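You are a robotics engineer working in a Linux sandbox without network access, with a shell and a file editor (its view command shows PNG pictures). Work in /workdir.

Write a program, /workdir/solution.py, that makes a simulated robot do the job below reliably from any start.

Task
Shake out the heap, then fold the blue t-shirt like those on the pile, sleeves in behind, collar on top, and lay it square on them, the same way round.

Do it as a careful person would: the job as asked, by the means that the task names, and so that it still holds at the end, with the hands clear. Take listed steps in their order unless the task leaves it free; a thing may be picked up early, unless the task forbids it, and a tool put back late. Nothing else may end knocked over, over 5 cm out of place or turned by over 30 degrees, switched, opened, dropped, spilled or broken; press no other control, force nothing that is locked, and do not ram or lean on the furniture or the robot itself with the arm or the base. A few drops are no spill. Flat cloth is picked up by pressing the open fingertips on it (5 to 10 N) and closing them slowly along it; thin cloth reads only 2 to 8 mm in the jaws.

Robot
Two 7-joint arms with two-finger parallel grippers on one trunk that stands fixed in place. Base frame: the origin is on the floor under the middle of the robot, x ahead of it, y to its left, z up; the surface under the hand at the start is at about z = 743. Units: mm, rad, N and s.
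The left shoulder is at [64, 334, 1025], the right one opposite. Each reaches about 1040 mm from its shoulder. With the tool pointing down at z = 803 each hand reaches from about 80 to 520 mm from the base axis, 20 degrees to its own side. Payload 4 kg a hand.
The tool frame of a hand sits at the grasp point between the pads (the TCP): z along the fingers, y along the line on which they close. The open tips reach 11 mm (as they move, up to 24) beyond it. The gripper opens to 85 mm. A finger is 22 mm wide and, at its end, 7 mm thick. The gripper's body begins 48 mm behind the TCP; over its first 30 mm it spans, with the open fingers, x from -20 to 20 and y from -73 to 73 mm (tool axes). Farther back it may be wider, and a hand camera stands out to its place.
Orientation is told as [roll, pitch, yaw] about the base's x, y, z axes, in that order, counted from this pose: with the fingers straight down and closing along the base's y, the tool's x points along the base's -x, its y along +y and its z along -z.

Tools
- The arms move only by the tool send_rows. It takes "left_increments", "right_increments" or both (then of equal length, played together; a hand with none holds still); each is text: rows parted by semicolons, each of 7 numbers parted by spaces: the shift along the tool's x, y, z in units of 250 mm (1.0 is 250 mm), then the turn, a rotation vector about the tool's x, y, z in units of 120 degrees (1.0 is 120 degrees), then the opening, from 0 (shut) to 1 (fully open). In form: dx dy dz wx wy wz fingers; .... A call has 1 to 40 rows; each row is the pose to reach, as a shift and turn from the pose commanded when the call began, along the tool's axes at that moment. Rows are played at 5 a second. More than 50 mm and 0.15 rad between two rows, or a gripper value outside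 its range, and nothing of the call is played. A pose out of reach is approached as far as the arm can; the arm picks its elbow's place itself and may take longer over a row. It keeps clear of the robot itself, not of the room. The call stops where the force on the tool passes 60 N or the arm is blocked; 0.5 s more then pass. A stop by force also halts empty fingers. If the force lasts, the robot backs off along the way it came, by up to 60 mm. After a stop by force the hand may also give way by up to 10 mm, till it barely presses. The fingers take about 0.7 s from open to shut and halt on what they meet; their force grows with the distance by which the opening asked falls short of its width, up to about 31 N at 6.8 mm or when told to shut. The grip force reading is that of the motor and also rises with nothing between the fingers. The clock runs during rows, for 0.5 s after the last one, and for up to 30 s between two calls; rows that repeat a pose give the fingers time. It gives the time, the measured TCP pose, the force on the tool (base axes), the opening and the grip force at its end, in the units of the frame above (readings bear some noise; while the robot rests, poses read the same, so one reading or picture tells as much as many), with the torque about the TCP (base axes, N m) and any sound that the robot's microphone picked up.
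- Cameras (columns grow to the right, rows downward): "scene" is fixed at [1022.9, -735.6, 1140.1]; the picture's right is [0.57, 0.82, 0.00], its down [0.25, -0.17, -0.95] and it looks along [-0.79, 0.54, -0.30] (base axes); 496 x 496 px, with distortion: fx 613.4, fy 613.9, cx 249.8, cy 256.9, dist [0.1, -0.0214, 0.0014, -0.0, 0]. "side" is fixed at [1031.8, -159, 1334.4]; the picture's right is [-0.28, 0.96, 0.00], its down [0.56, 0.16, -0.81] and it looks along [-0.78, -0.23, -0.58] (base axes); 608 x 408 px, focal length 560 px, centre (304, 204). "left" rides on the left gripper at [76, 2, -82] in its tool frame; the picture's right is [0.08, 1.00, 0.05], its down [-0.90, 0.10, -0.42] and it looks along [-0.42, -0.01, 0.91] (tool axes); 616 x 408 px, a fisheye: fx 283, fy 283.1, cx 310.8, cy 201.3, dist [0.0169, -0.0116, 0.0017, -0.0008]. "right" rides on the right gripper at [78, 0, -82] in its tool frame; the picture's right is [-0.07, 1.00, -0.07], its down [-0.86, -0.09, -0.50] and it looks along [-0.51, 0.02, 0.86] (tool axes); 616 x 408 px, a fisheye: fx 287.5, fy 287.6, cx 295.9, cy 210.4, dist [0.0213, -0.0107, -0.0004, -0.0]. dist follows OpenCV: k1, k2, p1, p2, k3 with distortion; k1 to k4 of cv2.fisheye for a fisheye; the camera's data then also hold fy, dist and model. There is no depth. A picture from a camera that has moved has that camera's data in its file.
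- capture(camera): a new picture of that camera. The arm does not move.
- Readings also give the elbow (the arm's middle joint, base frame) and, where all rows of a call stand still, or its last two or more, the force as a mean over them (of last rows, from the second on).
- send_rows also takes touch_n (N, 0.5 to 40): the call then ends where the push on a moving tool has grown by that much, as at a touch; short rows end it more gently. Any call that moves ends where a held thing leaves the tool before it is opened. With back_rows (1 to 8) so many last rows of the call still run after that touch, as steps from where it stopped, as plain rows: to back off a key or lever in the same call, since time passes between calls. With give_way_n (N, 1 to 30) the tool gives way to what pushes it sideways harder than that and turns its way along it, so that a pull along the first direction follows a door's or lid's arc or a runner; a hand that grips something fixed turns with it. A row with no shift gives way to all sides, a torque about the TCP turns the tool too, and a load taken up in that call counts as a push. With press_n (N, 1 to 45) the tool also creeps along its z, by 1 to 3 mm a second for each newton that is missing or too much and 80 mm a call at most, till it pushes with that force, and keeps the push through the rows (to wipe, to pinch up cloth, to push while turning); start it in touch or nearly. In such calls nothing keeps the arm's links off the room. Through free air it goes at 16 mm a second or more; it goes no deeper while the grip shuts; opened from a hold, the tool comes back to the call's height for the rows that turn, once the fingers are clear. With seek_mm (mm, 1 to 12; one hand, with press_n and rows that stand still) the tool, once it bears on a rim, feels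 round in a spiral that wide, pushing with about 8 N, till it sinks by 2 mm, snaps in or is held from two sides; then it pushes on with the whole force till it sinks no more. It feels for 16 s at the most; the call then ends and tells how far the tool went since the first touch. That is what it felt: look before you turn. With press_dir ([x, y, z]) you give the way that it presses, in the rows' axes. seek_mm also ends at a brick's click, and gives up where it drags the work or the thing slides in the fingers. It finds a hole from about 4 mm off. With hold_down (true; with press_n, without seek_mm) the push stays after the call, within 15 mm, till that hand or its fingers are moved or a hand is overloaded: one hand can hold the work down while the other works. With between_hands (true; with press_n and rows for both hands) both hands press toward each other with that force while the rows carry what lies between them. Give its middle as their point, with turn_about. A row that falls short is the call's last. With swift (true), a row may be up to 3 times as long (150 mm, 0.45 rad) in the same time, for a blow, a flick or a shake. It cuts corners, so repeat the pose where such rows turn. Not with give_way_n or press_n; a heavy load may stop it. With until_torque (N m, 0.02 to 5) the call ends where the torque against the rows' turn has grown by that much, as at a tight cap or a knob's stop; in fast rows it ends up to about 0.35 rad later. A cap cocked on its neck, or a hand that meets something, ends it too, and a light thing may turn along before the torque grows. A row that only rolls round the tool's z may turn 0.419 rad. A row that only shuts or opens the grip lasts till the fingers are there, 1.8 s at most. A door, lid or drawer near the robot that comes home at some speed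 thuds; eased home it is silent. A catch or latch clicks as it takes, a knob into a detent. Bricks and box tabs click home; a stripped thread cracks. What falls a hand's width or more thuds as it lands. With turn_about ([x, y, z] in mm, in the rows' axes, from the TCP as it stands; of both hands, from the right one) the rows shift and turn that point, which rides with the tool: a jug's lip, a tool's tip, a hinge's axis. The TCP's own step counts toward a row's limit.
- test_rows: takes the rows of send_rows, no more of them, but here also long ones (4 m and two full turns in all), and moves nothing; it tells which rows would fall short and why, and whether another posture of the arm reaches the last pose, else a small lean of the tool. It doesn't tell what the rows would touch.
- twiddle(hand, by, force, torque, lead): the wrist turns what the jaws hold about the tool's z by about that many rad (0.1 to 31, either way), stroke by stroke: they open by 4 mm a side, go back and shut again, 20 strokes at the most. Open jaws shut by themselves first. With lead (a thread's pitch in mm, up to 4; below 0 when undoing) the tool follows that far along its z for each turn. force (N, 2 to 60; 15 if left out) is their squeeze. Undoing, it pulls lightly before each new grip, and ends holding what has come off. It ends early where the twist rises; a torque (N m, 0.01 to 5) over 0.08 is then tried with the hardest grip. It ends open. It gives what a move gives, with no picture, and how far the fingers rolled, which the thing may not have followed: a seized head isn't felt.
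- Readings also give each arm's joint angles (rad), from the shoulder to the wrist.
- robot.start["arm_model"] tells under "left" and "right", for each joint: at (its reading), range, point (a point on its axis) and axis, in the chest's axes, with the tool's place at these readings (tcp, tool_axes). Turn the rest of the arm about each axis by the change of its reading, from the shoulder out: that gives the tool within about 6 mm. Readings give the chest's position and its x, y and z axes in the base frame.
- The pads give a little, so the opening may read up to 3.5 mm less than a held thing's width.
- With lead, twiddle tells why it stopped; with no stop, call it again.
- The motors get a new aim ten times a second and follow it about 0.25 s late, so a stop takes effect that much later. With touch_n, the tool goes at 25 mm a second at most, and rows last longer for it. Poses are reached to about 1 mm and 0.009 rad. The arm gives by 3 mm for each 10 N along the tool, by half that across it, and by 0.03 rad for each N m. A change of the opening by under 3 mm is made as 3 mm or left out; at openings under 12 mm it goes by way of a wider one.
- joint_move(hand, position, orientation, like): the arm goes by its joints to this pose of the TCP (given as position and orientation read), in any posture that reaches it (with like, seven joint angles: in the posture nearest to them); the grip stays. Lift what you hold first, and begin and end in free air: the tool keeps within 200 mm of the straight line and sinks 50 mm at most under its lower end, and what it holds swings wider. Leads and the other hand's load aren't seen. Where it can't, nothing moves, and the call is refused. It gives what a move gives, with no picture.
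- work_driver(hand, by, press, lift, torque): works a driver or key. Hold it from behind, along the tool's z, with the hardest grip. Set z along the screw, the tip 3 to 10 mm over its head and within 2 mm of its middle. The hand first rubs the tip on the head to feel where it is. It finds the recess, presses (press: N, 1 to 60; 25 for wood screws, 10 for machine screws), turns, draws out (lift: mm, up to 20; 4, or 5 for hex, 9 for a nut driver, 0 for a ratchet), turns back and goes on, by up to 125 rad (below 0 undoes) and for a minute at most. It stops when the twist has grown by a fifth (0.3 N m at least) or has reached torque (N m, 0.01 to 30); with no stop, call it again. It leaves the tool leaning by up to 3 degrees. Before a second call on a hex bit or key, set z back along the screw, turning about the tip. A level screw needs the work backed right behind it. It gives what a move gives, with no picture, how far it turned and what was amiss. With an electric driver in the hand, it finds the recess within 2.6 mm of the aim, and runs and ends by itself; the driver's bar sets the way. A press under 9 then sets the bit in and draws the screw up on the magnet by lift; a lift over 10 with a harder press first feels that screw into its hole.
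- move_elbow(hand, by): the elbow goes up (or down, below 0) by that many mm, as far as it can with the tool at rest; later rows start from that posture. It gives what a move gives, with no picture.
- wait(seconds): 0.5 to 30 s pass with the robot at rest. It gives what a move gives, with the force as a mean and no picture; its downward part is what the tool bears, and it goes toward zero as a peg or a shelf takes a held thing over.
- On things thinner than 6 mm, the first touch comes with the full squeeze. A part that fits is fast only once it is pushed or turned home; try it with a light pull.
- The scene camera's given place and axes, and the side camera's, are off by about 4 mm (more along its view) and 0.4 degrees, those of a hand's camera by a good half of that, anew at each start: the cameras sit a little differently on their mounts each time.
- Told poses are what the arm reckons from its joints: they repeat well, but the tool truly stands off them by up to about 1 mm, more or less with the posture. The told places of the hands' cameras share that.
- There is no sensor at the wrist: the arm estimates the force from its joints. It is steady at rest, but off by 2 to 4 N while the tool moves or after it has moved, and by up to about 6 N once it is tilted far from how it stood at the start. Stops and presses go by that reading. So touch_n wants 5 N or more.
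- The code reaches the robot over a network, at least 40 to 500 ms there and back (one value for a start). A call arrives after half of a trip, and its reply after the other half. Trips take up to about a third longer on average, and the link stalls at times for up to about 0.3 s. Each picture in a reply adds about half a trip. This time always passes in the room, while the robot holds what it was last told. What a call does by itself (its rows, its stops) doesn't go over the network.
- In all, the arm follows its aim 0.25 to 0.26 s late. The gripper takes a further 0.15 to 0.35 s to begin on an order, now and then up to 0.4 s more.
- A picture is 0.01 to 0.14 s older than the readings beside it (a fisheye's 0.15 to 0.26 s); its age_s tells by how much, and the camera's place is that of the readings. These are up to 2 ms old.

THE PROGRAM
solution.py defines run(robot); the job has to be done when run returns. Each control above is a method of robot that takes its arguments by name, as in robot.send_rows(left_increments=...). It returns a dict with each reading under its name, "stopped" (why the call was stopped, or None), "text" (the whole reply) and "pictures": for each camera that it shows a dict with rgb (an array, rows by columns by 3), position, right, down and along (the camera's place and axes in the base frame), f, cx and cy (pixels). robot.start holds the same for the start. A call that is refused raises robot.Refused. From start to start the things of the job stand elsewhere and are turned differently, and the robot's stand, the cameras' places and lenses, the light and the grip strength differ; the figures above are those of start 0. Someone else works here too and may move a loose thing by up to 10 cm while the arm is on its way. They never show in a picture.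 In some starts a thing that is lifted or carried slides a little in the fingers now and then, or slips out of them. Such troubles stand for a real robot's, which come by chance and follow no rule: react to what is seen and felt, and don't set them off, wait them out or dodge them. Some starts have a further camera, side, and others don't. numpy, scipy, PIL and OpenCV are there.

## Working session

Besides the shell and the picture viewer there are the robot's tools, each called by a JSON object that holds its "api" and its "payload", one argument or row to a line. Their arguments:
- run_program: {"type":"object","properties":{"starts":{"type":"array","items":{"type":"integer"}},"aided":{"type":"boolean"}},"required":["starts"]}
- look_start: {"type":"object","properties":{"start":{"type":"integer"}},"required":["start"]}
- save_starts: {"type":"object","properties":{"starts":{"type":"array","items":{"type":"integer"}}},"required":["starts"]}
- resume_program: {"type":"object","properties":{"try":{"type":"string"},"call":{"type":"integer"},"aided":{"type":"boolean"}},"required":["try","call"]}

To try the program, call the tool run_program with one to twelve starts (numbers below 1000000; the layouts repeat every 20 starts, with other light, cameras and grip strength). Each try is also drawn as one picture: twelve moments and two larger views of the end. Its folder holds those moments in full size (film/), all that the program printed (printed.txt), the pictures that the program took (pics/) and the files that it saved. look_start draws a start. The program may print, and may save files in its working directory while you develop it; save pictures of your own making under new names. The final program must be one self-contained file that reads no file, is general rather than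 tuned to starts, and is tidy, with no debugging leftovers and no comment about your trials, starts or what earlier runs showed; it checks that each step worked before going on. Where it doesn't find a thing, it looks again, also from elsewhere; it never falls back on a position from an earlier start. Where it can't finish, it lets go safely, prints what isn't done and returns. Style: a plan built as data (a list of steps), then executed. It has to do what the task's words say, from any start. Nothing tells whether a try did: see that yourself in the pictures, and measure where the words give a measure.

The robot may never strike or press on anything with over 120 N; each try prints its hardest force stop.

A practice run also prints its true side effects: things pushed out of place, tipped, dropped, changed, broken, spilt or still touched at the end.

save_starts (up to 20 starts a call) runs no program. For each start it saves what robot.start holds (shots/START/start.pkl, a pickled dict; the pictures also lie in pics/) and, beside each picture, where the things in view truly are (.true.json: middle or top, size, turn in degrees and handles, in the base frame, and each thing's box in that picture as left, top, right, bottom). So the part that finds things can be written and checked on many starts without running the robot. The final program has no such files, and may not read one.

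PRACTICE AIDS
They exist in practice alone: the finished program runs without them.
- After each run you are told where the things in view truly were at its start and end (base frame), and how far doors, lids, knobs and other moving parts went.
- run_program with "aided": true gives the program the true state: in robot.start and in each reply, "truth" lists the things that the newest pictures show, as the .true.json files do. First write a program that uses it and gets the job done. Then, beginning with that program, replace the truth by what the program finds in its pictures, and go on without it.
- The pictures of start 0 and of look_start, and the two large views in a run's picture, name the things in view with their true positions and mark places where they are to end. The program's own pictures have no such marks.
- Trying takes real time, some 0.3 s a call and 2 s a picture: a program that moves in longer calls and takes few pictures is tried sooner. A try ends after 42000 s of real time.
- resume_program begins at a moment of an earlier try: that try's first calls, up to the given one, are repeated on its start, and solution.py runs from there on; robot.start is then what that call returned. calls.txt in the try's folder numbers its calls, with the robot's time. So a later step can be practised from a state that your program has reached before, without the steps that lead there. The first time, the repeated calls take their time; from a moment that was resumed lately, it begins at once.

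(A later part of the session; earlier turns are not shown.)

```bash
cd /workdir && sed -n 800,1180p solution.py
```

```text
    def stroke(self, start, end):
        """Draws the right fingertips just above two flat layers, to turn back cloth that lies folded on them."""
        arms = self.arms
        way = unit(end - start)
        first, last = (self.grasp_pose('right', spot, across(way), 20.0, slack=0.5) for spot in (start, end))
        last = arms.reach('right', last.tips, first.turn, max(first.lean, last.lean, key=np.linalg.norm), first.gap)
        first, last = ({'right': pose.shifted(UP * SKIM)} for pose in (first, last))
        arms.move(raised(first, 70), raised(first, 20), rest=1)
        arms.move(first, first, last, last, raised(last, 70), step=20)

    def take_corner(self):
        """Pinches, with the right hand, the corner of the shirt that stands out farthest."""
        shirt = self.shirt
        for corner in sorted(shirt.corners(), key=lambda c: -distance(c, shirt.centre)):
            if self.table_edge.local(corner)[1] > 15:
                try:
                    pose = self.grip_pose('right', *shirt.corner_grip(corner))
                except Setback:
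                    continue
                return self.arms.pinch({'right': pose})
        return self.arms.pinch({'right': self.grip_pose('right', shirt.centre, (0, 1), 60.0)})

    def take_off_pile(self):
        spot = self.pile.box.origin
        height = self.feel(spot, self.seat + 60, self.table - 5)
        self.arms.pinch({'right': self.arms.reach('right', at(spot, height), gap=50.0)})

    def put_down(self):
        """Lays down whatever is still held and lifts the hands clear."""
        arms = self.arms
        arms.gripping = ()
        held = [hand for hand in HANDS if arms.holds(hand)]
        for hand in HANDS:
            if hand not in held[-1:]:
                arms.let_go(hand)
                aside = arms.shoulder[hand][:2] + ((400, -40) if hand == 'left' else (350, -450))
                arms.move({hand: arms.reach(hand, at(aside, self.table + 300), gap=OPEN)})
        if 'right' in held:
            arms.gripping = ('right',)
            self.trail()
        elif held:
            track = self.room_for(hanging_outline(BY_HEM), 380)
            arms.move(*({'left': arms.reach('left', at(track.place(-20, v), self.table + height))}
                        for v, height in ((330, 480), (60, 30))))
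            arms.let_go('left')

    # Choosing how to spread the shirt.

    def lies_ready(self, fit, tries):
        """Whether the shirt is flat on its front with the collar near; after a few tries, drooping sleeves will do."""
        shirt = self.shirt
        up = unit(fit.matrix[1])
        body = Frame(np.array([0, 200, 1]) @ fit.matrix, angle(up))
        aside, ahead = body.local(fit.collar.origin)
        self.body = Frame(body.place(aside / 2, ahead - NECK[1]), body.direction)
        halves = [shirt.half_widths(self.body, side, (30, 200, SLEEVE_GRIP)) for side in (1, -1)]
        hem, waist, sleeve = np.minimum(*halves)
        slack = np.clip(tries - 1, 0, 3)
        return (fit.misfit < 4.6 + 0.33 * slack and shirt.openness > 0.935 - 0.015 * slack
                and abs(aside) < 10 + 1.5 * slack and sleeve > 175 - 8 * slack and min(hem, waist) > 135
                and not shirt.face_up and abs(wrap(angle(-up) - FACING)) < 0.25)

    def candidate_grips(self, fit, history):
        """Pairs of grips, the most promising first, each with its hold if the pattern is recognised."""
        if self.failures > 2:
            return
        shirt = self.shirt
        holds = [hold for hold, _ in history]
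        for hold in HOLDS:
            in_a_row = len(list(takewhile(lambda used: used == hold, holds[::-1])))
            uses = in_a_row if hold == BY_SHOULDERS else holds.count(hold)
            if fit.misfit < hold.misfit * 0.84 ** uses and shirt.openness > 0.63:
                try:
                    yield [shirt.pattern_grip(fit, point) for point in hold[:2]], hold
                except Setback:
                    continue
        if holds.count(None) > 4:
            return
        corners = [c for c in shirt.corners() if self.table_edge.local(c)[1] > 10]
        pairs = list(permutations(corners, 2))
        if not history:
            pairs = sorted((p for p in pairs if distance(*p) > 280), key=lambda p: -distance(*p))
        else:
            last = history[-1][1]
            hem_wide = [200 < distance(*places) < 310 for _, places in history]
            if hem_wide[-1] and not any(hem_wide[-2:-1]):
                pairs.sort(key=lambda p: distance(p, last).sum())
            else:
                pairs = [p for p in pairs if distance(p, last).max() > 90]
                if holds.count(None) == 3:
                    pairs.sort(key=lambda p: -(p[0] + p[1]) @ heading(FACING))
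                else:
                    pairs.sort(key=lambda p: distance(p[0], last[0]))
                    pairs.sort(key=lambda p: 2 * distance(p, last[0]).min() + abs(distance(*p) - 290)
                               + 100 * abs(wrap(angle(p[1] - p[0]) - FACING, np.pi)))
        for pair in pairs[:10]:
            yield [shirt.corner_grip(corner) for corner in pair], None

    # Folding.

    def fold_over(self, start, end, outward, height=16):
        """Lays what the right hand holds over in an arc from start to end."""
        arms = self.arms
        held = arms.pose['right']
        radius = distance(start, end) / 2
        swing = -1.7 * wrap(held.turn + np.pi / 2 - angle(outward), np.pi)
        way = []
        for t in np.linspace(0, 1, max(5, int(radius / 16)) + 1):
            spot = start + (end - start) * (1 - np.cos(np.pi * t)) / 2
            z = self.table + 0.5 * radius * np.sin(np.pi * t) + 12 + t * (height - 12)
            way.append({'right': arms.reach('right', at(spot, z), held.turn + swing * t, held.lean + outward * t / 2)})
        arms.move(*way)
        opened = arms.pose['right']._replace(gap=40.0)
        arms.release({'right': opened}, {'right': opened.shifted(at(outward * -20, 70))})

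    def fold_sleeve(self, side, v, line, height):
        """Lays what lies beyond the fold line at v onto the back."""
        body = self.body
        outward = body.left * side
        edge = self.shirt.edge_point(body.place(side * self.shirt.half_widths(body, side, [v])[0], v), outward)
        spot, over = edge - outward * 23, side * body.local(edge)[0] - line
        self.arms.pinch({'right': self.grasp_pose('right', spot, unit(outward - body.ahead * 0.25), 30.0, slack=0.5)})
        travel = max(2 * over + 0.8 * height - 75, 1.3 * over + 12)
        self.fold_over(spot, spot + body.ahead * 8 - outward * travel, outward, height)

    def fold_corner(self, side, corner, line, hem):
        """Lays a corner of the hem onto the back."""
        body = self.body
        outward = body.left * side
        spot, over = self.shirt.edge_point(corner + body.ahead * 20, outward), side * body.local(corner)[0] - line
        inset = max(5, BOARD_RIM + 34 - self.pile.box.beyond(spot))
        self.arms.pinch({'right': self.grasp_pose('right', spot - outward * inset, outward, 34.0, slack=0.5)})
        end = body.place(side * (max(line - over - 19, -2) + inset), hem + 27)
        self.fold_over(spot - outward * (inset + 13), end, outward)

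    def widen_flap(self, side, line, hem):
        """Gathers a corner that has come over with the sleeve, without the cloth beneath, and draws it farther in."""
        body = self.body
        outward = body.left * side
        edge = self.shirt.edge_point(body.place(side * line, hem + 27), outward)
        gap = min(HEM[0] + 25 - side * body.local(edge)[0], 80)
        pose = self.grasp_pose('right', edge - outward * (gap / 2 - 5), outward, gap, slack=0.3)
        self.arms.pinch({'right': pose.shifted(UP * SKIM)}, toward=outward)
        self.fold_over(edge, body.place(side * (2 * line - HEM[0] + 14), hem + 21), outward)

    def narrow_pair(self, spots, closing, gap):
        """Poses for both hands close together, the left one leaning away from the right."""
        return {hand: self.grasp_pose(hand, spot, closing, gap, slack=0.2, splay=splay)
                for hand, spot, splay in zip(HANDS, spots, (SPLAY, 0.0))}

    def pinch_fold(self, shift, least):
        """Takes the folded shirt with both hands at the corners of its far edge, or that much to the left of them."""
        packet = self.packet
        ends = [self.shirt.edge_point(packet.place(u, packet.length / 2), packet.ahead) for u in (50, -50)]
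        fold = Frame(np.mean(ends, axis=0), facing_of(*ends))
        left, right = (side * self.shirt.half_widths(fold, side, [-30])[0] for side in (1, -1))
        self.fold_middle = fold.place((left + right) / 2, 0)
        # The left hand leans out over its side and gathers more cloth, so it stands farther in and nearer to the fold.
        middle, span = (left + right) / 2 - 2 + shift, max(left - right - 52 - abs(shift), np.ptp(NARROW))
        spots = fold.place(middle + span / 2, -15), fold.place(middle - span / 2, -18)
        self.arms.pinch(self.narrow_pair(spots, fold.ahead, 48.0), toward=-fold.ahead, least=least)

    # The steps of the plan.

    def look_around(self):
        pictures = []
        for spot in SEARCH_SPOTS:
            pictures.append(self.look(spot))
            view = len(pictures) > 2 and find_folded(pictures[-1], self.table + 40)
            rough = view and self.view_pile(view[0].origin, self.table + 40)
            self.pile = rough and self.view_pile(rough.box.origin, rough.top)
            if self.pile:
                break
        else:
            raise Setback('no pile of folded shirts was found')
        colour, steep = mosaic([picture.flatten(self.table) for picture in pictures])
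        cloth = is_blue(colour) & WORK_AREA
        self.table_edge = find_table_edge(colour, steep) or Frame((MAP_X[cloth].min() - 40, 0), 0.0)
        room = ndimage.distance_transform_edt(~cloth & (steep > 0.7)) * CELL
        free = MAP[(room > 100) & (self.table_edge.local(MAP)[1] > 80)]
        if not len(free):
            raise Setback('there is no free place on the table')
        self.table = self.feel(free[np.argmin(distance(free, SEARCH_SPOTS[1]))], NOMINAL_TABLE + 30, NOMINAL_TABLE - 40)
        self.seat = self.feel(self.pile.box.origin, self.pile.top + 35, self.pile.top - 20)

    def shake_out(self):
        bare = self.check_pile()
        try:
            self.survey(height=12)
            self.take_corner()
        except Setback:
            if bare or self.arms.gripping:
                raise
            self.take_off_pile()
        self.trail()

    def spread(self):
        history, turned_over = [], False
        for _ in range(16):
            self.check_pile()
            fit = self.survey().fit()
            # Turning the shirt over rolls its collar, which one more laying puts right.
            if self.lies_ready(fit, [hold for hold, _ in history].count(BY_SHOULDERS)) and history and not turned_over:
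                return
            if turned_over and fit.misfit > 6.5:
                track = Frame(np.mean(history[-1][1], axis=0), FACING)
                self.stroke(track.place(0, 70), track.place(0, -55))
                fit = self.survey().fit()
            for grips, hold in self.candidate_grips(fit, history):
                try:
                    poses = self.pair_poses(*grips)
                except Setback:
                    continue
                history.append((hold, self.lay_out(poses, hold)))
                turned_over = self.shirt.face_up and hold and hold[:2] == BY_SHOULDERS[:2]
                break
            else:
                self.take_corner()
                self.trail()
                history, turned_over = [], False
        raise Setback('the shirt does not come to lie flat')

    def fold_side(self, side, height):
        line = self.pile.box.width / 2 - 5.5
        stations = np.arange(196, 400, 20)
        tapered = False
        for _ in range(8):
            body = self.body
            u, v = body.local(self.shirt.points)
            corner = np.argmax(np.where(v < 185, side * u - 0.3 * v, -np.inf))
            hem = body.local(self.shirt.edge_point(body.place(0, 10), -body.ahead))[1]
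            over = self.shirt.half_widths(body, side, stations) - line
            other_side = self.shirt.half_widths(body, -side, stations - 40)
            if over.min() < -21:
                break
            try:
                if over[stations == SLEEVE_GRIP] > 50:
                    self.fold_sleeve(side, SLEEVE_GRIP, line, height)
                elif 2 < side * u[corner] - line < 46 and not tapered:
                    tapered = True
                    self.widen_flap(side, line - TAPER, hem)
                elif side * u[corner] - line > 24:
                    self.fold_corner(side, self.shirt.points[corner], line - TAPER, hem)
                    tapered = True
                elif over.max() > 30:
                    self.fold_sleeve(side, min(stations[over.argmax()], 370), line, height + 5)
                else:
                    return
            except Slip:
                self.arms.let_go('right')
            dragged = np.median(other_side - self.survey().half_widths(body, -side, stations - 40))
            self.body = Frame(body.place(side * dragged, 0), body.direction)
        raise Setback('a side is not folded straight')

    def fold_hem(self):
        arms, body, shirt = self.arms, self.body, self.shirt
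        left, right = (shirt.half_widths(body, side, (20, 50, 300, 375)) for side in (1, -1))
        lower, upper = ((left - right) / 2).reshape(2, 2).mean(1)
        collar = [shirt.edge_point(body.place(upper + u, 405), body.ahead) for u in (-25, 25)]
        neck = Frame(np.mean(collar, axis=0), angle(-body.ahead))
        spots = [shirt.edge_point(body.place(lower - u, 10), neck.ahead) - neck.ahead * 23 for u in NARROW]
        arms.pinch(self.narrow_pair(spots, neck.ahead, 32.0))
        pair = Pair(arms, SPLAY)
        start, end = pair.centre, neck.place(np.mean(NARROW) - 4, 56)

        def station(share, height, gap=0.0):
            return pair.at(start + (end - start) * share, self.table + height,
                           pair.facing + wrap(neck.direction - pair.facing) * share, gap)
        arms.move(station(0.045, 40), station(0.12, 80), station(0.24, 115), station(0.4, 130), station(0.6, 112),
                  station(0.82, 72), station(1, 38), step=36)
        arms.release(station(1, 38, 36), station(1.04, 100, 36))
        self.expected = neck.place(0, 105)

    def inspect(self):
        shirt, others = self.survey(height=14), self.pile.box
        packet = self.packet = Box(shirt.outline, angle(-self.body.ahead))
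        if abs(packet.width - others.width - 4) > 17 or abs(packet.length - others.length - 6) > 16:
            raise Setback('the folded shirt is not the size of the others')
        if area(shirt.mask) < 0.8 * packet.width * packet.length:
            raise Setback('the folded shirt is not square')

    def take_packet(self):
        if not self.check_pile():
            raise Setback('the top of the pile is not bare')
        self.rim = self.view_rim()
        shift = 0
        for _ in range(2):
            try:
                return self.pinch_fold(shift, ALL_LAYERS)
            except Slip:
                shift += 4 * (('right' in self.arms.missed) - ('left' in self.arms.missed))
                self.inspect()
        return self.pinch_fold(shift, FIRM)

    def stack(self):
        arms = self.arms
        # Leaning a little more, the left hand keeps the flap on its side shut.
        pair, box = Pair(arms, min(np.linalg.norm(arms.pose['left'].lean) + 0.2, 0.95)), self.pile.box
        fold, short = Frame(pair.centre, pair.facing), np.clip(box.length - self.packet.length, -8, 16)
        track = Frame(box.place(-fold.local(self.fold_middle)[0], 37 + short / 2 - box.length / 2), box.direction)

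        def station(v, height, gap=0.0):
            return pair.at(track.place(0, v), self.seat + height, track.direction, gap)
        # Hanging by its fold, the shirt turns its front away; drawn in over the pile's far edge, it lies down smooth.
        lift = [pair.at(fold.place(0, -back), self.table + height, fold.direction)
                for back, height in ((25, 70), (130, 175), (140, 275))]
        arms.move(*lift, station(226, 230), station(226, 167), step=33, rest=1)
        arms.move(station(181, 156), station(21, 34), station(0, 16), step=22)
        arms.release(station(0, 16, 30), rest=2)
        self.stackings += 1
        arms.move(station(-43, 16, 30), station(-43, 120, 30), step=25)

    def verify(self):
        box = self.pile.box
        seen = self.view_pile(box.origin, self.seat + 22)
        if not seen or seen.top < self.pile.top + 12:
            raise Setback('the shirt does not lie folded on the pile')
        rim, leeway = self.view_rim(), min(2 * (self.stackings - 1), 4)
        sides, ends = rim.sides - self.rim.sides, rim.ends - self.rim.ends
        if rim.bulge > 12 or sides.max() > 13 or ends.max() > 15 or sides.sum() > 20 + leeway:
            raise Setback('the shirt sticks out over the pile')
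        aside, ahead = box.local(seen.motif)[0], (seen.motif - self.pile.motif) @ box.ahead
        turned = wrap(seen.box.direction - box.direction, np.pi / 2)
        if abs(aside) > 11 + leeway or not -leeway < ahead < 40 or abs(turned) > 0.1:
            raise Setback('the shirt does not lie square on the pile')


def hanging_outline(hold):
    """The outline that a shirt laid out from a hold will have, counted from the left hand's grip."""
    outline, inset = resample(PATTERN, 15), 0
    if hold.left[1] != SHOULDER[1]:
        outline[:, 0], inset = np.clip(outline[:, 0], -185, 185), 15
    u, v = Frame(hold.left, facing_of(np.array(hold.left), hold.right)).local(outline)
    return np.column_stack([u + inset, v * np.sign(v.mean()) - 22])


# What is to be done, by which action with which arguments, to which step a setback leads back,
# and until what time on the robot's clock, in s, going back is worth it.
Step = namedtuple('Step', 'what action arguments back_to until', defaults=[3700])
PLAN = [
    Step('find the pile and the table', Job.look_around, (), 0, 300),
    Step('shake out the heap', Job.shake_out, (), 1),
    Step('spread the shirt on its front', Job.spread, (), 2),
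    Step('fold in the first sleeve', Job.fold_side, (-1, 17), 2),
    Step('fold in the second sleeve', Job.fold_side, (1, 25), 2),
    Step('fold the hem up to the collar', Job.fold_hem, (), 1),
    Step('see that it is folded like the others', Job.inspect, (), 1),
    Step('take it by its fold', Job.take_packet, (), 1),
    Step('lay it on the pile, collar on top', Job.stack, (), 1),
    Step('see that it lies square and flat', Job.verify, (), 1, 2800),
]
MOST_SETBACKS = 40


def run(robot):
    job = Job(robot)
    index = setbacks = 0
    while index < len(PLAN):
        step = PLAN[index]
        try:
            step.action(job, *step.arguments)
            index += 1
        except (Setback, robot.Refused) as trouble:
            print(f'Could not {step.what}: {trouble}.')
            job.failures += 1
            for _ in range(3):
                try:
                    job.put_down()
                    break
                except (Setback, robot.Refused) as more:
                    print(f'While letting go: {more}.')
            setbacks += 1
            if setbacks >= MOST_SETBACKS or job.arms.reading['clock'] > step.until:
                print('Not done: ' + '; '.join(rest.what for rest in PLAN[index:]) + '.')
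                return
            index = step.back_to
    print('The shirt lies folded on the pile.')
```

View /workdir/runs/049_start329/film.png

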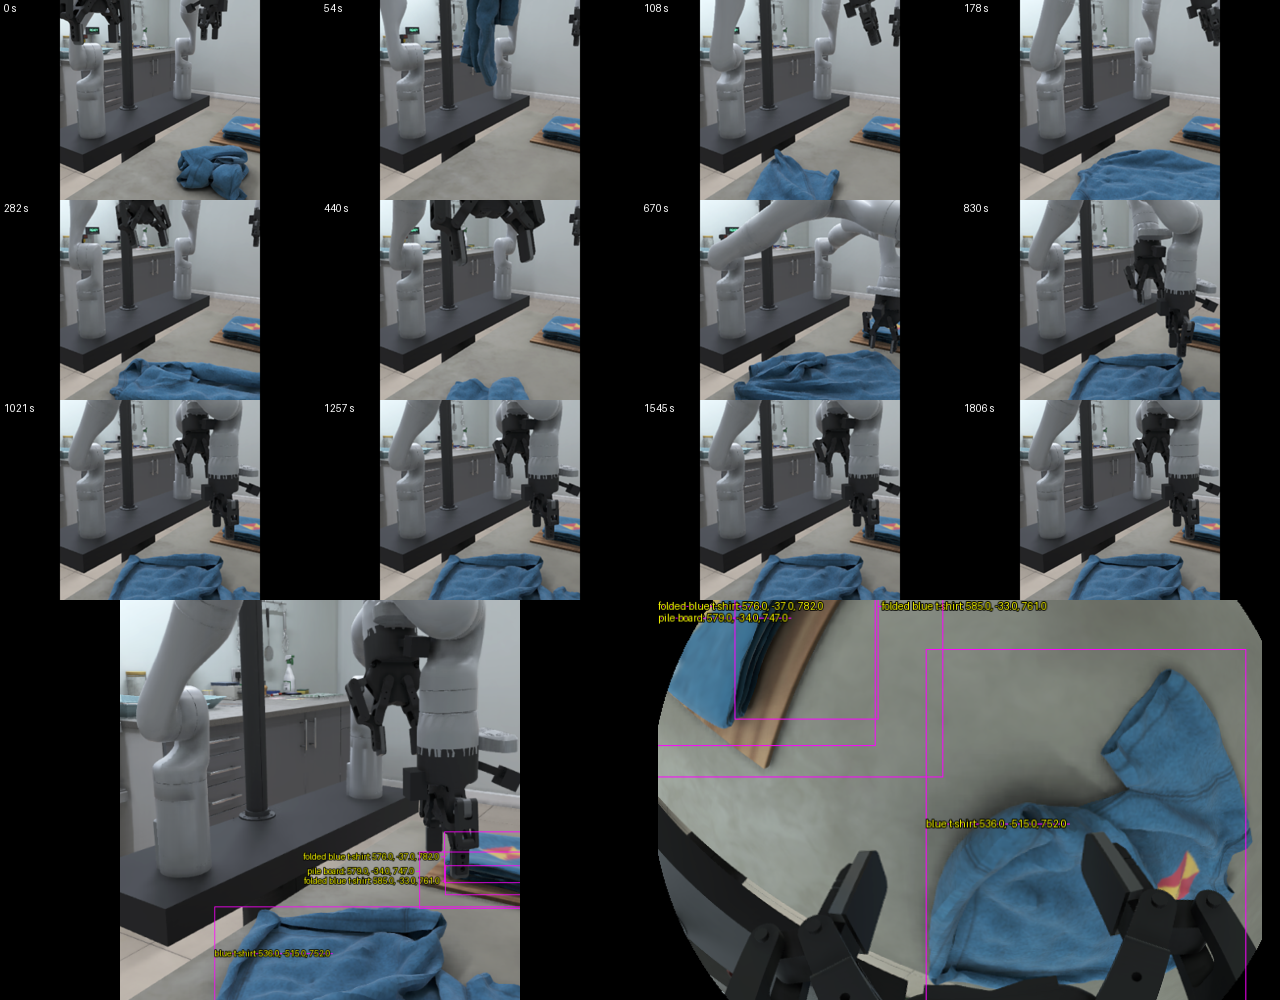

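```bash
cd /workdir && ls runs/049_start329 runs/049_start329/film && wc -l runs/049_start329/calls.txt && awk '{print substr($0,1,230)}' runs/049_start329/calls.txt | sed -n 1,6p; grep -n -i "short\|stop" runs/049_start329/calls.txt | head -5 | cut -c1-300
```

```text
runs/049_start329:
calls.txt
film
film.png
pics
printed.txt
solution.py

runs/049_start329/film:
00_0s.png
01_54s.png
02_108s.png
03_178s.png
04_282s.png
05_440s.png
06_670s.png
07_830s.png
08_1021s.png
09_1257s.png
10_1545s.png
11_1806s.png
1537 runs/049_start329/calls.txt
1 6.0 s send_rows
2 6.1 s capture
3 8.3 s send_rows
4 8.4 s capture
5 10.8 s send_rows
6 10.9 s capture
```

```bash
cd /workdir && awk '$2>690 && $2<860' runs/049_start329/calls.txt | awk '{printf "%s:%s:%s  ", $1,$2,$4} END{print ""}' | fold -w 200; ls runs/049_start329/pics | tail -12
```

```text
390:691.7:send_rows  391:691.8:capture  392:694.2:send_rows  393:694.3:capture  394:696.6:send_rows  395:696.7:capture  396:698.4:send_rows  397:698.5:capture  398:700.2:send_rows  399:700.3:capture  
400:702.2:send_rows  401:702.3:capture  402:702.7:test_rows  403:707.3:send_rows  404:708.2:move_elbow  405:709.0:move_elbow  406:711.2:send_rows  407:714.3:send_rows  408:717.6:send_rows  409:722.8:s
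end_rows  410:725.0:send_rows  411:730.0:send_rows  412:730.1:capture  413:732.5:send_rows  414:732.5:capture  415:734.6:send_rows  416:734.7:capture  417:736.6:send_rows  418:736.7:capture  419:738.4
:send_rows  420:738.5:capture  421:740.3:send_rows  422:740.4:capture  423:743.9:send_rows  424:747.4:send_rows  425:749.7:send_rows  426:749.8:capture  427:751.5:send_rows  428:751.6:capture  429:753
.5:send_rows  430:753.6:capture  431:753.9:test_rows  432:758.8:send_rows  433:759.7:move_elbow  434:760.5:move_elbow  435:762.7:send_rows  436:765.3:send_rows  437:769.3:send_rows  438:770.2:send_row
s  439:771.0:send_rows  440:771.8:send_rows  441:774.3:send_rows  442:779.6:send_rows  443:781.2:send_rows  444:785.8:send_rows  445:785.8:capture  446:787.6:send_rows  447:787.7:capture  448:790.2:se
nd_rows  449:790.3:capture  450:792.0:send_rows  451:792.1:capture  452:793.8:send_rows  453:793.9:capture  454:796.0:send_rows  455:796.1:capture  456:796.5:test_rows  457:801.4:send_rows  458:802.2:
move_elbow  459:803.5:move_elbow  460:805.0:send_rows  461:805.9:move_elbow  462:806.8:move_elbow  463:807.6:send_rows  464:809.8:send_rows  465:811.1:send_rows  466:812.2:move_elbow  467:813.1:move_e
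lbow  468:814.4:send_rows  469:815.5:move_elbow  470:816.4:move_elbow  471:817.2:send_rows  472:818.7:send_rows  473:819.6:move_elbow  474:820.5:move_elbow  475:821.5:send_rows  476:822.4:move_elbow  
477:823.3:move_elbow  478:824.2:send_rows  479:825.2:send_rows  480:826.1:move_elbow  481:827.0:move_elbow  482:828.0:send_rows  483:828.9:move_elbow  484:829.8:move_elbow  485:830.8:send_rows  486:83
2.1:send_rows  487:833.0:move_elbow  488:833.9:move_elbow  489:834.6:send_rows  490:835.5:move_elbow  491:836.4:move_elbow  492:837.2:send_rows  493:838.2:send_rows  494:839.1:move_elbow  495:840.0:mo
ve_elbow  496:841.0:send_rows  497:841.9:move_elbow  498:842.7:move_elbow  499:843.7:send_rows  500:844.7:send_rows  501:845.6:move_elbow  502:846.5:move_elbow  503:847.5:send_rows  504:848.4:move_elb
ow  505:849.3:move_elbow  506:850.3:send_rows  507:851.2:send_rows  508:852.1:move_elbow  509:853.0:move_elbow  510:854.0:send_rows  511:854.9:move_elbow  512:855.8:move_elbow  513:856.8:send_rows  51
4:858.1:send_rows  515:859.0:move_elbow  516:859.9:move_elbow  
495_right.json
495_right.png
498_right.json
498_right.png
500_right.json
500_right.png
502_right.json
502_right.png
504_right.json
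504_right.png
506_right.json
506_right.png
```

```bash
cd /workdir && cat dev/dbg.py; cat dev/mk.sh; cat dev/sub.py; grep -n "# DEV" dev/main.py
```

```text
_pp=Job.pair_poses
def pp(self,*g):
    try: return _pp(self,*g)
    except Setback as e:
        note('no pair',g[0][0],g[1][0],e); raise
Job.pair_poses=pp
cd /workdir
if [ "$1" = final ]; then grep -v '# DEV$' dev/main.py | cat -s > /tmp/s.py; grep -v '# DEV$' dev/main.py > solution.py; else cat dev/main.py $1 > solution.py; fi
python3 -m py_compile solution.py
def sub(*pairs,f='/workdir/dev/main.py'):
    s=open(f).read()
    for a,b in zip(pairs[::2],pairs[1::2]):
        assert s.count(a)==1,(s.count(a),a)
        s=s.replace(a,b)
    open(f,'w').write(s)
10:import pickle, time  # DEV
17:np.set_printoptions(precision=1, suppress=True, linewidth=200)  # DEV
18:T0 = time.time()  # DEV
19:def note(*a):  # DEV
20:    with open('log.txt', 'a') as f: print(*[f'{v:.2f}' if isinstance(v, float) else v for v in a], file=f)  # DEV
226:        note('unreachable', hand, tips)  # DEV
257:            r = self.reading  # DEV
258:            note(f"  {r['clock']:.0f} R{time.time()-T0:.0f}", *[f"{h[0]}{np.round(self.pose[h].tips).astype(int).tolist()} e{distance(r[h+'_position'], self.pose[h].p):.0f} F{r[h+'_force'][2]} w{r[h+'_gripper_width']} J{r[h+'_joint angles'][2]:.1f},{r[h+'_joint angles'][5]:.1f},{r[h+'_joint angles'][6]:.1f}" for h in part], ' '.join(l for l in r['text'].split('\n') if ': [' not in l or 'joint' in l)[:600] if short and 'touch_n' not in options else (stopped or '')[:90])  # DEV
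289:        note('  elbows', *[self.reading[h + '_joint angles'][2] for h in HANDS], self.reading['stopped'])  # DEV
301:                note('untwist', hand, elsewhere, self.reading[hand + '_joint angles'], self.reading['stopped'])  # DEV
313:        if 'every row is in reach' not in text: note('cannot', text[:300])  # DEV
411:        self.truth = reply.get('truth')  # DEV
614:        self.count = 0  # DEV
615:    def snap(self, *cameras):  # DEV
616:        for c in cameras:  # DEV
617:            if c in self.arms.robot.start['pictures']: self.arms.robot.capture(camera=c)  # DEV
618:    def stage(self, tag, frame):  # DEV
619:        r = self.arms.robot.capture(camera='right')  # DEV
620:        for t in r.get('truth') or []:  # DEV
621:            if t['name'] == 'blue t-shirt': note('  T', tag, [[int(v) for v in (*frame.local(np.array(c[:2])), c[2] - self.seat)] for c in t['own_corners'] + [t['neck'], self.arms.pose['right'].tips]], t['top_z'] - self.seat)  # DEV
622:    def keep(self, name, pictures):  # DEV
623:        self.count += 1  # DEV
624:        cams = [dict(p.camera, tool=(p.tool.p, p.tool.axes), gap=p.tool.gap, truth=p.truth) for p in pictures]  # DEV
625:        pickle.dump((cams, self.table), open(f'{name}{self.count:02d}.pkl', 'wb'))  # DEV
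626:        for t in pictures[-1].truth or []:  # DEV
627:            if t['name'] == 'blue t-shirt': note(' truth', name, self.count, [[int(v) for v in c] for c in t['own_corners'] + [t['neck']]], t['lies_open'], t['top_z'])  # DEV
649:        self.last_views = pictures  # DEV
655:        if view: note('pile', view[0].origin, np.degrees(view[0].direction), view[0].width, view[0].length, top, np.array(view[0].local(view[1])))  # DEV
676:        pictures = []  # DEV
680:            pictures.append(picture)  # DEV
692:        self.keep('map', pictures)  # DEV
701:        pictures = []  # DEV
704:            pictures.append(picture)  # DEV
712:        note('overhang', np.array(sides) - box.width / 2, np.array(ends) - box.length / 2, np.array(bulges)); self.keep('rim', pictures)  # DEV
769:        note('pair', left[0], right[0], np.degrees(facing), *[f'({np.linalg.norm(q.lean):.2f} {q.turn:.2f})' for q in poses.values()])  # DEV
781:        note('room', spots[best], reach[best], room[best])  # DEV
828:                note('pull', pair.width, pull, arms.reading['left_force'], arms.reading['left_grasp_force'])  # DEV
832:        note('width', pair.width, far)  # DEV
895:        note('fit', self.count, fit.misfit, shirt.openness, shirt.face_up, np.degrees(angle(-up)), aside, hem, waist, sleeve)  # DEV
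960:        note('sleeve', v, over)  # DEV
971:        note('corner', over, hem, inset)  # DEV
982:        note('widen', gap)  # DEV
1002:        note('grips', left - 22, right + 22, np.degrees(fold.direction - packet.direction))  # DEV
1018:        self.keep('all', pictures + self.last_views)  # DEV
1028:        note('table', self.table, self.seat, self.table_edge.origin, self.table_edge.direction)  # DEV
1044:            if time.time() - T0 > 4300: raise Setback('time')  # DEV
1054:                note('stroked', self.count, fit.misfit)  # DEV
1060:                note('HOLD', hold and HOLDS.index(hold), len(history))  # DEV
1065:                note('HOLD trail')  # DEV
1082:            note('side', side, self.shirt.half_widths(body, side, np.arange(30, 391, 40)))  # DEV
1099:                note('SLIP')  # DEV
1103:            note('dragged', dragged)  # DEV
1128:        note('packet', packet.origin, np.degrees(wrap(packet.direction - self.body.direction, np.pi)), packet.width, packet.length, area(shirt.mask) / packet.width / packet.length); self.stage('hem', packet)  # DEV
1129:        if packet.width < 215: return  # DEV
1144:                note('THIN')  # DEV
1162:        self.stage('above', box)  # DEV
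1164:        self.stage('laid', box)  # DEV
1172:        self.keep('top', self.last_views); self.snap('scene')  # DEV
1175:        note('motif', np.array(box.local(seen.motif)), np.array(box.local(seen.box.origin)), np.degrees(wrap(seen.box.direction - box.direction, np.pi / 2)), box.beyond(seen.box.points).max())  # DEV
1218:        note('STEP', step.what)  # DEV
1224:            note('SETBACK', trouble); job.snap('scene', 'side')  # DEV
1233:            if time.time() - T0 > (3000 if step.back_to == 2 else 2300): setbacks = 99  # DEV
```

```bash
cd /workdir && cat dev/rs.py; python3 - <<'E'
from PIL import Image
ims=[Image.open(f'/workdir/runs/049_start329/film/{n}.png').convert('RGB') for n in ('07_830s','08_1021s','11_1806s')]
print([i.size for i in ims])
W=sum(i.width for i in ims);o=Image.new('RGB',(W,ims[0].height));x=0
for i in ims:o.paste(i,(x,0));x+=i.width
o.save('/workdir/dev/o.png')
E
ls runs/049_start329/pics | grep png | tail -14
```

```text
"""rs.py run dir [first last]: replays the surveys of an unaided run from its pictures"""
import sys,glob,json,numpy as np,cv2
from PIL import Image
sys.path.insert(0,'/workdir/dev')
import main; from main import *
main.note=lambda *a:None
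d=sys.argv[1]; lo,hi=map(int,sys.argv[2:4]); n=int(d.split('start')[1].strip('/'))
T=[t for t in json.load(open(f'/workdir/shots/{n%20}/pics/000_left.true.json'))['things'] if t['name'].startswith('folded')][0]
fr=Frame(T['centre'][:2],np.radians(T['yaw']+90)); table=T['centre'][2]-38
pile=Pile(Box(np.array([fr.place(a*89,b*108) for a in(1,-1) for b in (1,-1)]),fr.direction),T['centre'][2]+3,None)
pics=sorted(glob.glob(d+'/pics/*_right.png'),key=lambda p:int(p.split('/')[-1].split('_')[0]))
groups=[];last=-9
for p in pics:
    k=int(p.split('/')[-1].split('_')[0])
    if k-last>3: groups.append([])
    last=k; groups[-1].append((k,p))
tiles=[]
for g in groups:
    if not lo<=g[0][0]<=hi: continue
    C=[dict(json.load(open(p[:-3]+'json')),rgb=np.array(Image.open(p).convert('RGB'))) for k,p in g]
    if distance(C[0]['position'][:2],fr.origin)<90: C=C[2:]
    if not C: continue
    V=[]
    for c in C:
        P=Picture.__new__(Picture); P.camera={k:np.array(v) if isinstance(v,list) else v for k,v in c.items()}; P.eye=np.array(c['position']); P.behind_fingers=lambda r:np.zeros(MAP_X.shape,bool)
        V.append(P.flatten(table+6,pile))
    col,st=mosaic(V); f=patches(ndimage.binary_fill_holes(is_blue(col)|ndimage.binary_dilation(is_motif(col)&(pile.box.beyond(MAP)>47)&WORK_AREA,iterations=2))&(MAP_X>280),3000)
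    if not f: continue
    s=Shirt(f[0],col); fit=s.fit(); J=Job.__new__(Job); J.shirt=s; info=[]; main.note=lambda *a:info.extend(a); J.count=0; ok=J.lies_ready(fit,4)
    im=np.ascontiguousarray(np.clip(col*90,0,255).astype('u1'))
    cv2.polylines(im,[np.array(to_cell(np.column_stack([PATTERN,np.ones(16)])@fit.matrix)).T[:,::-1].astype('i4')],True,(255,255,0),1)
    for pt in (SHOULDER,mirror(SHOULDER)):
        try: g0=s.pattern_grip(fit,pt)[0]; print("   moved by",[round(float(distance(g0,s.inside(g0,q))),1) for q in (3,11,19)]); cv2.circle(im,tuple(int(x) for x in to_cell(g0)[::-1]),2,(255,0,0),-1); cv2.circle(im,tuple(int(x) for x in to_cell(s.inside(g0,11))[::-1]),2,(0,255,0),-1)
        except Setback: pass
    im=np.ascontiguousarray(im[90:430,260:620]); t=f'{g[0][0]} m{fit.misfit:.1f} a{s.openness:.2f} {int(ok)}'; cv2.putText(im,t,(4,16),0,0.5,(255,255,255),1); tiles.append(im); print(t,np.round(info[5:]))
while len(tiles)%5: tiles.append(tiles[0]*0)
Image.fromarray(np.vstack([np.hstack(tiles[i:i+5]) for i in range(0,len(tiles),5)])).save('/workdir/dev/o.png')
[(640, 400), (640, 400), (640, 400)]
463_right.png
465_right.png
467_right.png
469_right.png
471_right.png
476_right.png
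478_right.png
480_right.png
495_right.png
498_right.png
500_right.png
502_right.png
504_right.png
506_right.png
```

View /workdir/dev/o.png

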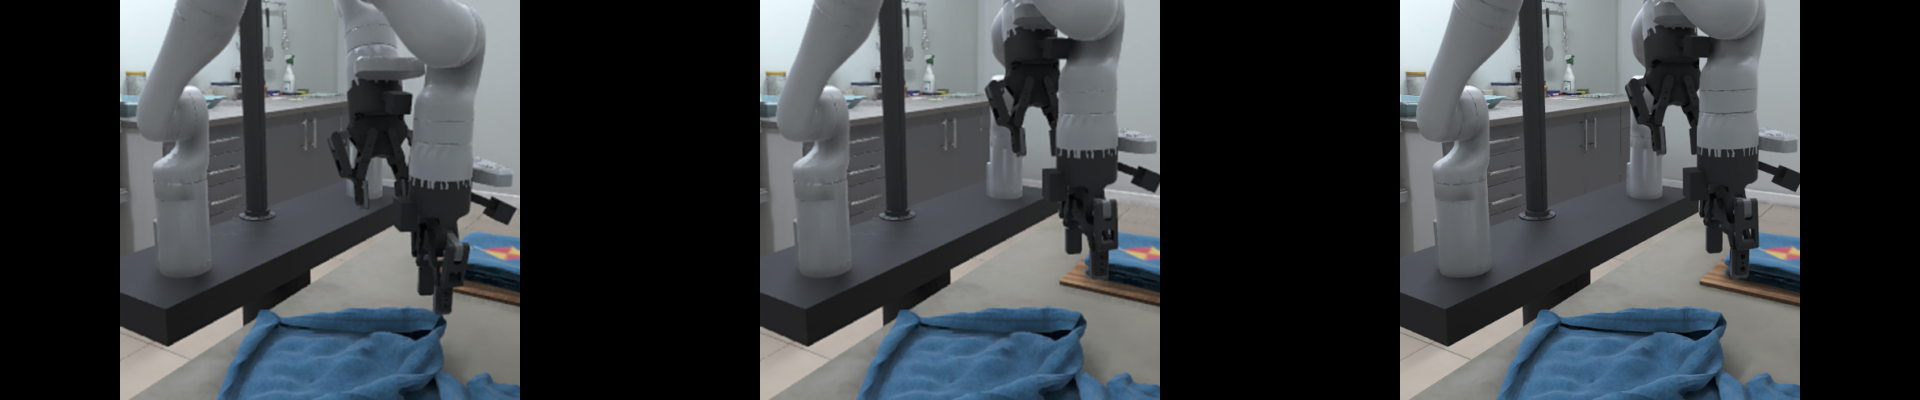

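```bash
cd /workdir && for d in runs/049*; do echo "== $d $(tail -1 $d/calls.txt)"; grep -v "fell short\|was stopped" $d/printed.txt | head -12; done; cat dev/rej.py; python3 dev/rej.py rej runs/049*
```

```text
== runs/049_start320 1333 2498.9 s capture
Could not see that it is folded like the others: the folded shirt is not the size of the others.
Could not see that it lies square and flat: the shirt sticks out over the pile.
Could not see that it lies square and flat: the shirt sticks out over the pile.
Could not see that it lies square and flat: the shirt does not lie square on the pile.
Could not see that it lies square and flat: the shirt does not lie square on the pile.
The shirt lies folded on the pile.
== runs/049_start321 273 536.0 s capture
The shirt lies folded on the pile.
== runs/049_start323 262 481.3 s capture
The shirt lies folded on the pile.
== runs/049_start324 294 616.0 s capture
The shirt lies folded on the pile.
== runs/049_start325 491 874.8 s capture
Could not see that it lies square and flat: the shirt does not lie square on the pile.
The shirt lies folded on the pile.
== runs/049_start327 372 639.4 s capture
The shirt lies folded on the pile.
== runs/049_start329 1537 1806.2 s send_rows
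Could not see that it lies square and flat: the shirt does not lie square on the pile.
Not done: spread the shirt on its front; fold in the first sleeve; fold in the second sleeve; fold the hem up to the collar; see that it is folded like the others; take it by its fold; lay it on the pile, collar on top; see that it lies square and flat.
== runs/049_start330 458 902.8 s capture
Could not see that it lies square and flat: the shirt sticks out over the pile.
The shirt lies folded on the pile.
== runs/049_start332 529 1085.9 s capture
Could not see that it lies square and flat: the shirt does not lie square on the pile.
The shirt lies folded on the pile.
== runs/049_start334 831 1531.8 s capture
Could not see that it lies square and flat: the shirt does not lie square on the pile.
Could not see that it lies square and flat: the shirt sticks out over the pile.
The shirt lies folded on the pile.
== runs/049_start336 615 1211.5 s capture
Could not see that it lies square and flat: the shirt sticks out over the pile.
The shirt lies folded on the pile.
== runs/049_start338 317 605.9 s capture
The shirt lies folded on the pile.
"""rej.py run dirs: every stacking of unaided runs, with the packet before it"""
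import sys,glob,json,numpy as np,cv2
from PIL import Image
sys.path.insert(0,'/workdir/dev')
from main import Frame,Box
from scipy import ndimage
R=160;S=0.94
def ortho(png,fr,z,R=R):
    c=json.load(open(png[:-3]+'json')); rgb=np.array(Image.open(png).convert('RGB'))
    v,u=np.meshgrid(np.arange(R,-R,-1/S),np.arange(R,-R,-1/S),indexing='ij')
    P=np.dstack([fr.origin+u[...,None]*fr.left+v[...,None]*fr.ahead,np.full(u.shape,z)])-c['position']
    x,y,d=(P@np.array(c[k]) for k in('right','down','along')); o=np.hypot(x,y)+1e-9; t=np.arctan2(o,d)
    s=t*np.polyval([*c['dist'][::-1],1],t*t)/o
    im=cv2.remap(rgb,(c['f']*x*s+c['cx']).astype('f4'),(c['fy']*y*s+c['cy']).astype('f4'),cv2.INTER_CUBIC)
    return im,u,v
def mask(im,u,v):
    col=(im+6.0)/np.median(im[(abs(u)>140)|(abs(v)>150)]+6.0,axis=0)
    m=ndimage.binary_opening(col[...,2]>1.73*col[...,0],iterations=2); lab,_=ndimage.label(m)
    return lab==np.argmax(np.bincount(lab[lab>0]))
tiles=[]; ALL=sys.argv[1]=='all'
for d in sys.argv[2:]:
    n=int(d.split('start')[1].strip('/'))
    T=[t for t in json.load(open(f'/workdir/shots/{n%20}/pics/000_left.true.json'))['things'] if t['name'].startswith('folded')][0]
    fr=Frame(T['centre'][:2],np.radians(T['yaw']+90)); seat=T['centre'][2]+11
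    pics=sorted(glob.glob(d+'/pics/*_right.png'),key=lambda p:int(p.split('/')[-1].split('_')[0]))
    eye=np.array([json.load(open(p[:-3]+'json'))['position'][:2] for p in pics]); E=np.array(fr.local(eye)).T
    rims=[i for i in range(len(pics)-1) if np.linalg.norm(E[i]-E[i+1]-(206,230))<75 and np.linalg.norm(E[i]+E[i+1])<200]
    for k,(b,i) in enumerate(zip(rims[::2],rims[1::2])):
        X=[]
        for j in (b,i):
            ext=[]
            for side,p in zip((1,-1),pics[j:j+2]):
                im,u,v=ortho(p,fr,seat+(8 if j==i else -8)); m=mask(im,u,v)
                ext+=[(side*u[m]).max()-94.5,(side*v[m]).max()-114.5]
            X.append(np.round(ext).astype(int).tolist())
        ok=i==len(pics)-2 and 'lies folded on' in open(d+'/printed.txt').read()
        print(n,k,pics[i].split('/')[-1][:4],'ok ' if ok else 'REJ','bare',X[0],'final',X[1])
        if ok and not ALL: continue
        f0=Frame(eye[b-3],0.5+np.pi); im,u,v=ortho(pics[b-3],f0,seat-35,230); m=mask(im,u,v)
        bx=Box(f0.origin+u[m][:,None]*f0.left+v[m][:,None]*f0.ahead,f0.direction)
        im=np.ascontiguousarray(ortho(pics[b-3],bx,seat-35)[0][:,::-1]); cv2.putText(im,f'{n}/{k} {bx.width:.0f}x{bx.length:.0f}',(4,16),0,0.5,(255,0,0),1); tiles.append(im)
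        im,u,v=ortho(pics[i-2],fr,seat+15); px=lambda a,b:(int((R-a)*S),int((R-b)*S))
        cv2.rectangle(im,px(94.5,114.5),px(-94.5,-114.5),(0,255,0),1); cv2.putText(im,str(X[1]),(4,16),0,0.5,(255,0,0),1); tiles.append(im)
while len(tiles)%6: tiles.append(tiles[0]*0)
Image.fromarray(np.vstack([np.hstack(tiles[i:i+6]) for i in range(0,len(tiles),6)])).save('/workdir/dev/o.png')
320 0 418_ REJ bare [1, -1, -10, -3] final [25, 1, -3, 8]
320 1 737_ REJ bare [2, -1, -10, -3] final [19, 7, -8, 5]
320 2 988_ REJ bare [1, -1, -10, -3] final [14, 11, -11, 0]
320 3 1191 REJ bare [2, 0, -10, -3] final [9, 7, -8, 0]
320 4 1403 ok  bare [1, -1, -10, -3] final [8, 4, -10, 1]
321 0 316_ ok  bare [0, 0, -8, -4] final [6, 2, -4, -2]
323 0 301_ ok  bare [0, -1, -6, -6] final [2, 4, -3, -1]
324 0 339_ ok  bare [-2, -2, -6, -5] final [-2, 3, 0, 2]
325 0 246_ REJ bare [-2, -1, -4, -3] final [-2, -1, -2, 11]
325 1 542_ ok  bare [0, -1, -6, -3] final [-2, -1, 2, 5]
327 0 418_ ok  bare [-2, 0, -6, -5] final [3, 6, -6, -6]
329 0 247_ REJ bare [0, -2, -6, -6] final [0, -2, -7, 7]
330 0 293_ REJ bare [-2, -1, -8, -4] final [-2, 9, 9, -4]
330 1 509_ ok  bare [-2, -2, -8, -4] final [0, 5, -8, 3]
332 0 300_ REJ bare [1, 1, -9, -6] final [12, 14, -8, -2]
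332 1 585_ ok  bare [1, 1, -9, -7] final [4, 5, 2, 4]
334 0 309_ REJ bare [1, -2, -9, -3] final [13, 7, -8, 3]
334 1 585_ REJ bare [1, -2, -9, -3] final [1, 2, 7, 3]
334 2 894_ ok  bare [1, -2, -8, -3] final [6, 11, 3, 4]
336 0 366_ REJ bare [-2, -10, -3, 7] final [13, -2, 4, 21]
336 1 671_ ok  bare [-2, -11, -3, 6] final [5, -10, 0, 17]
338 0 361_ ok  bare [2, 0, -8, -6] final [10, 0, 0, -6]
```

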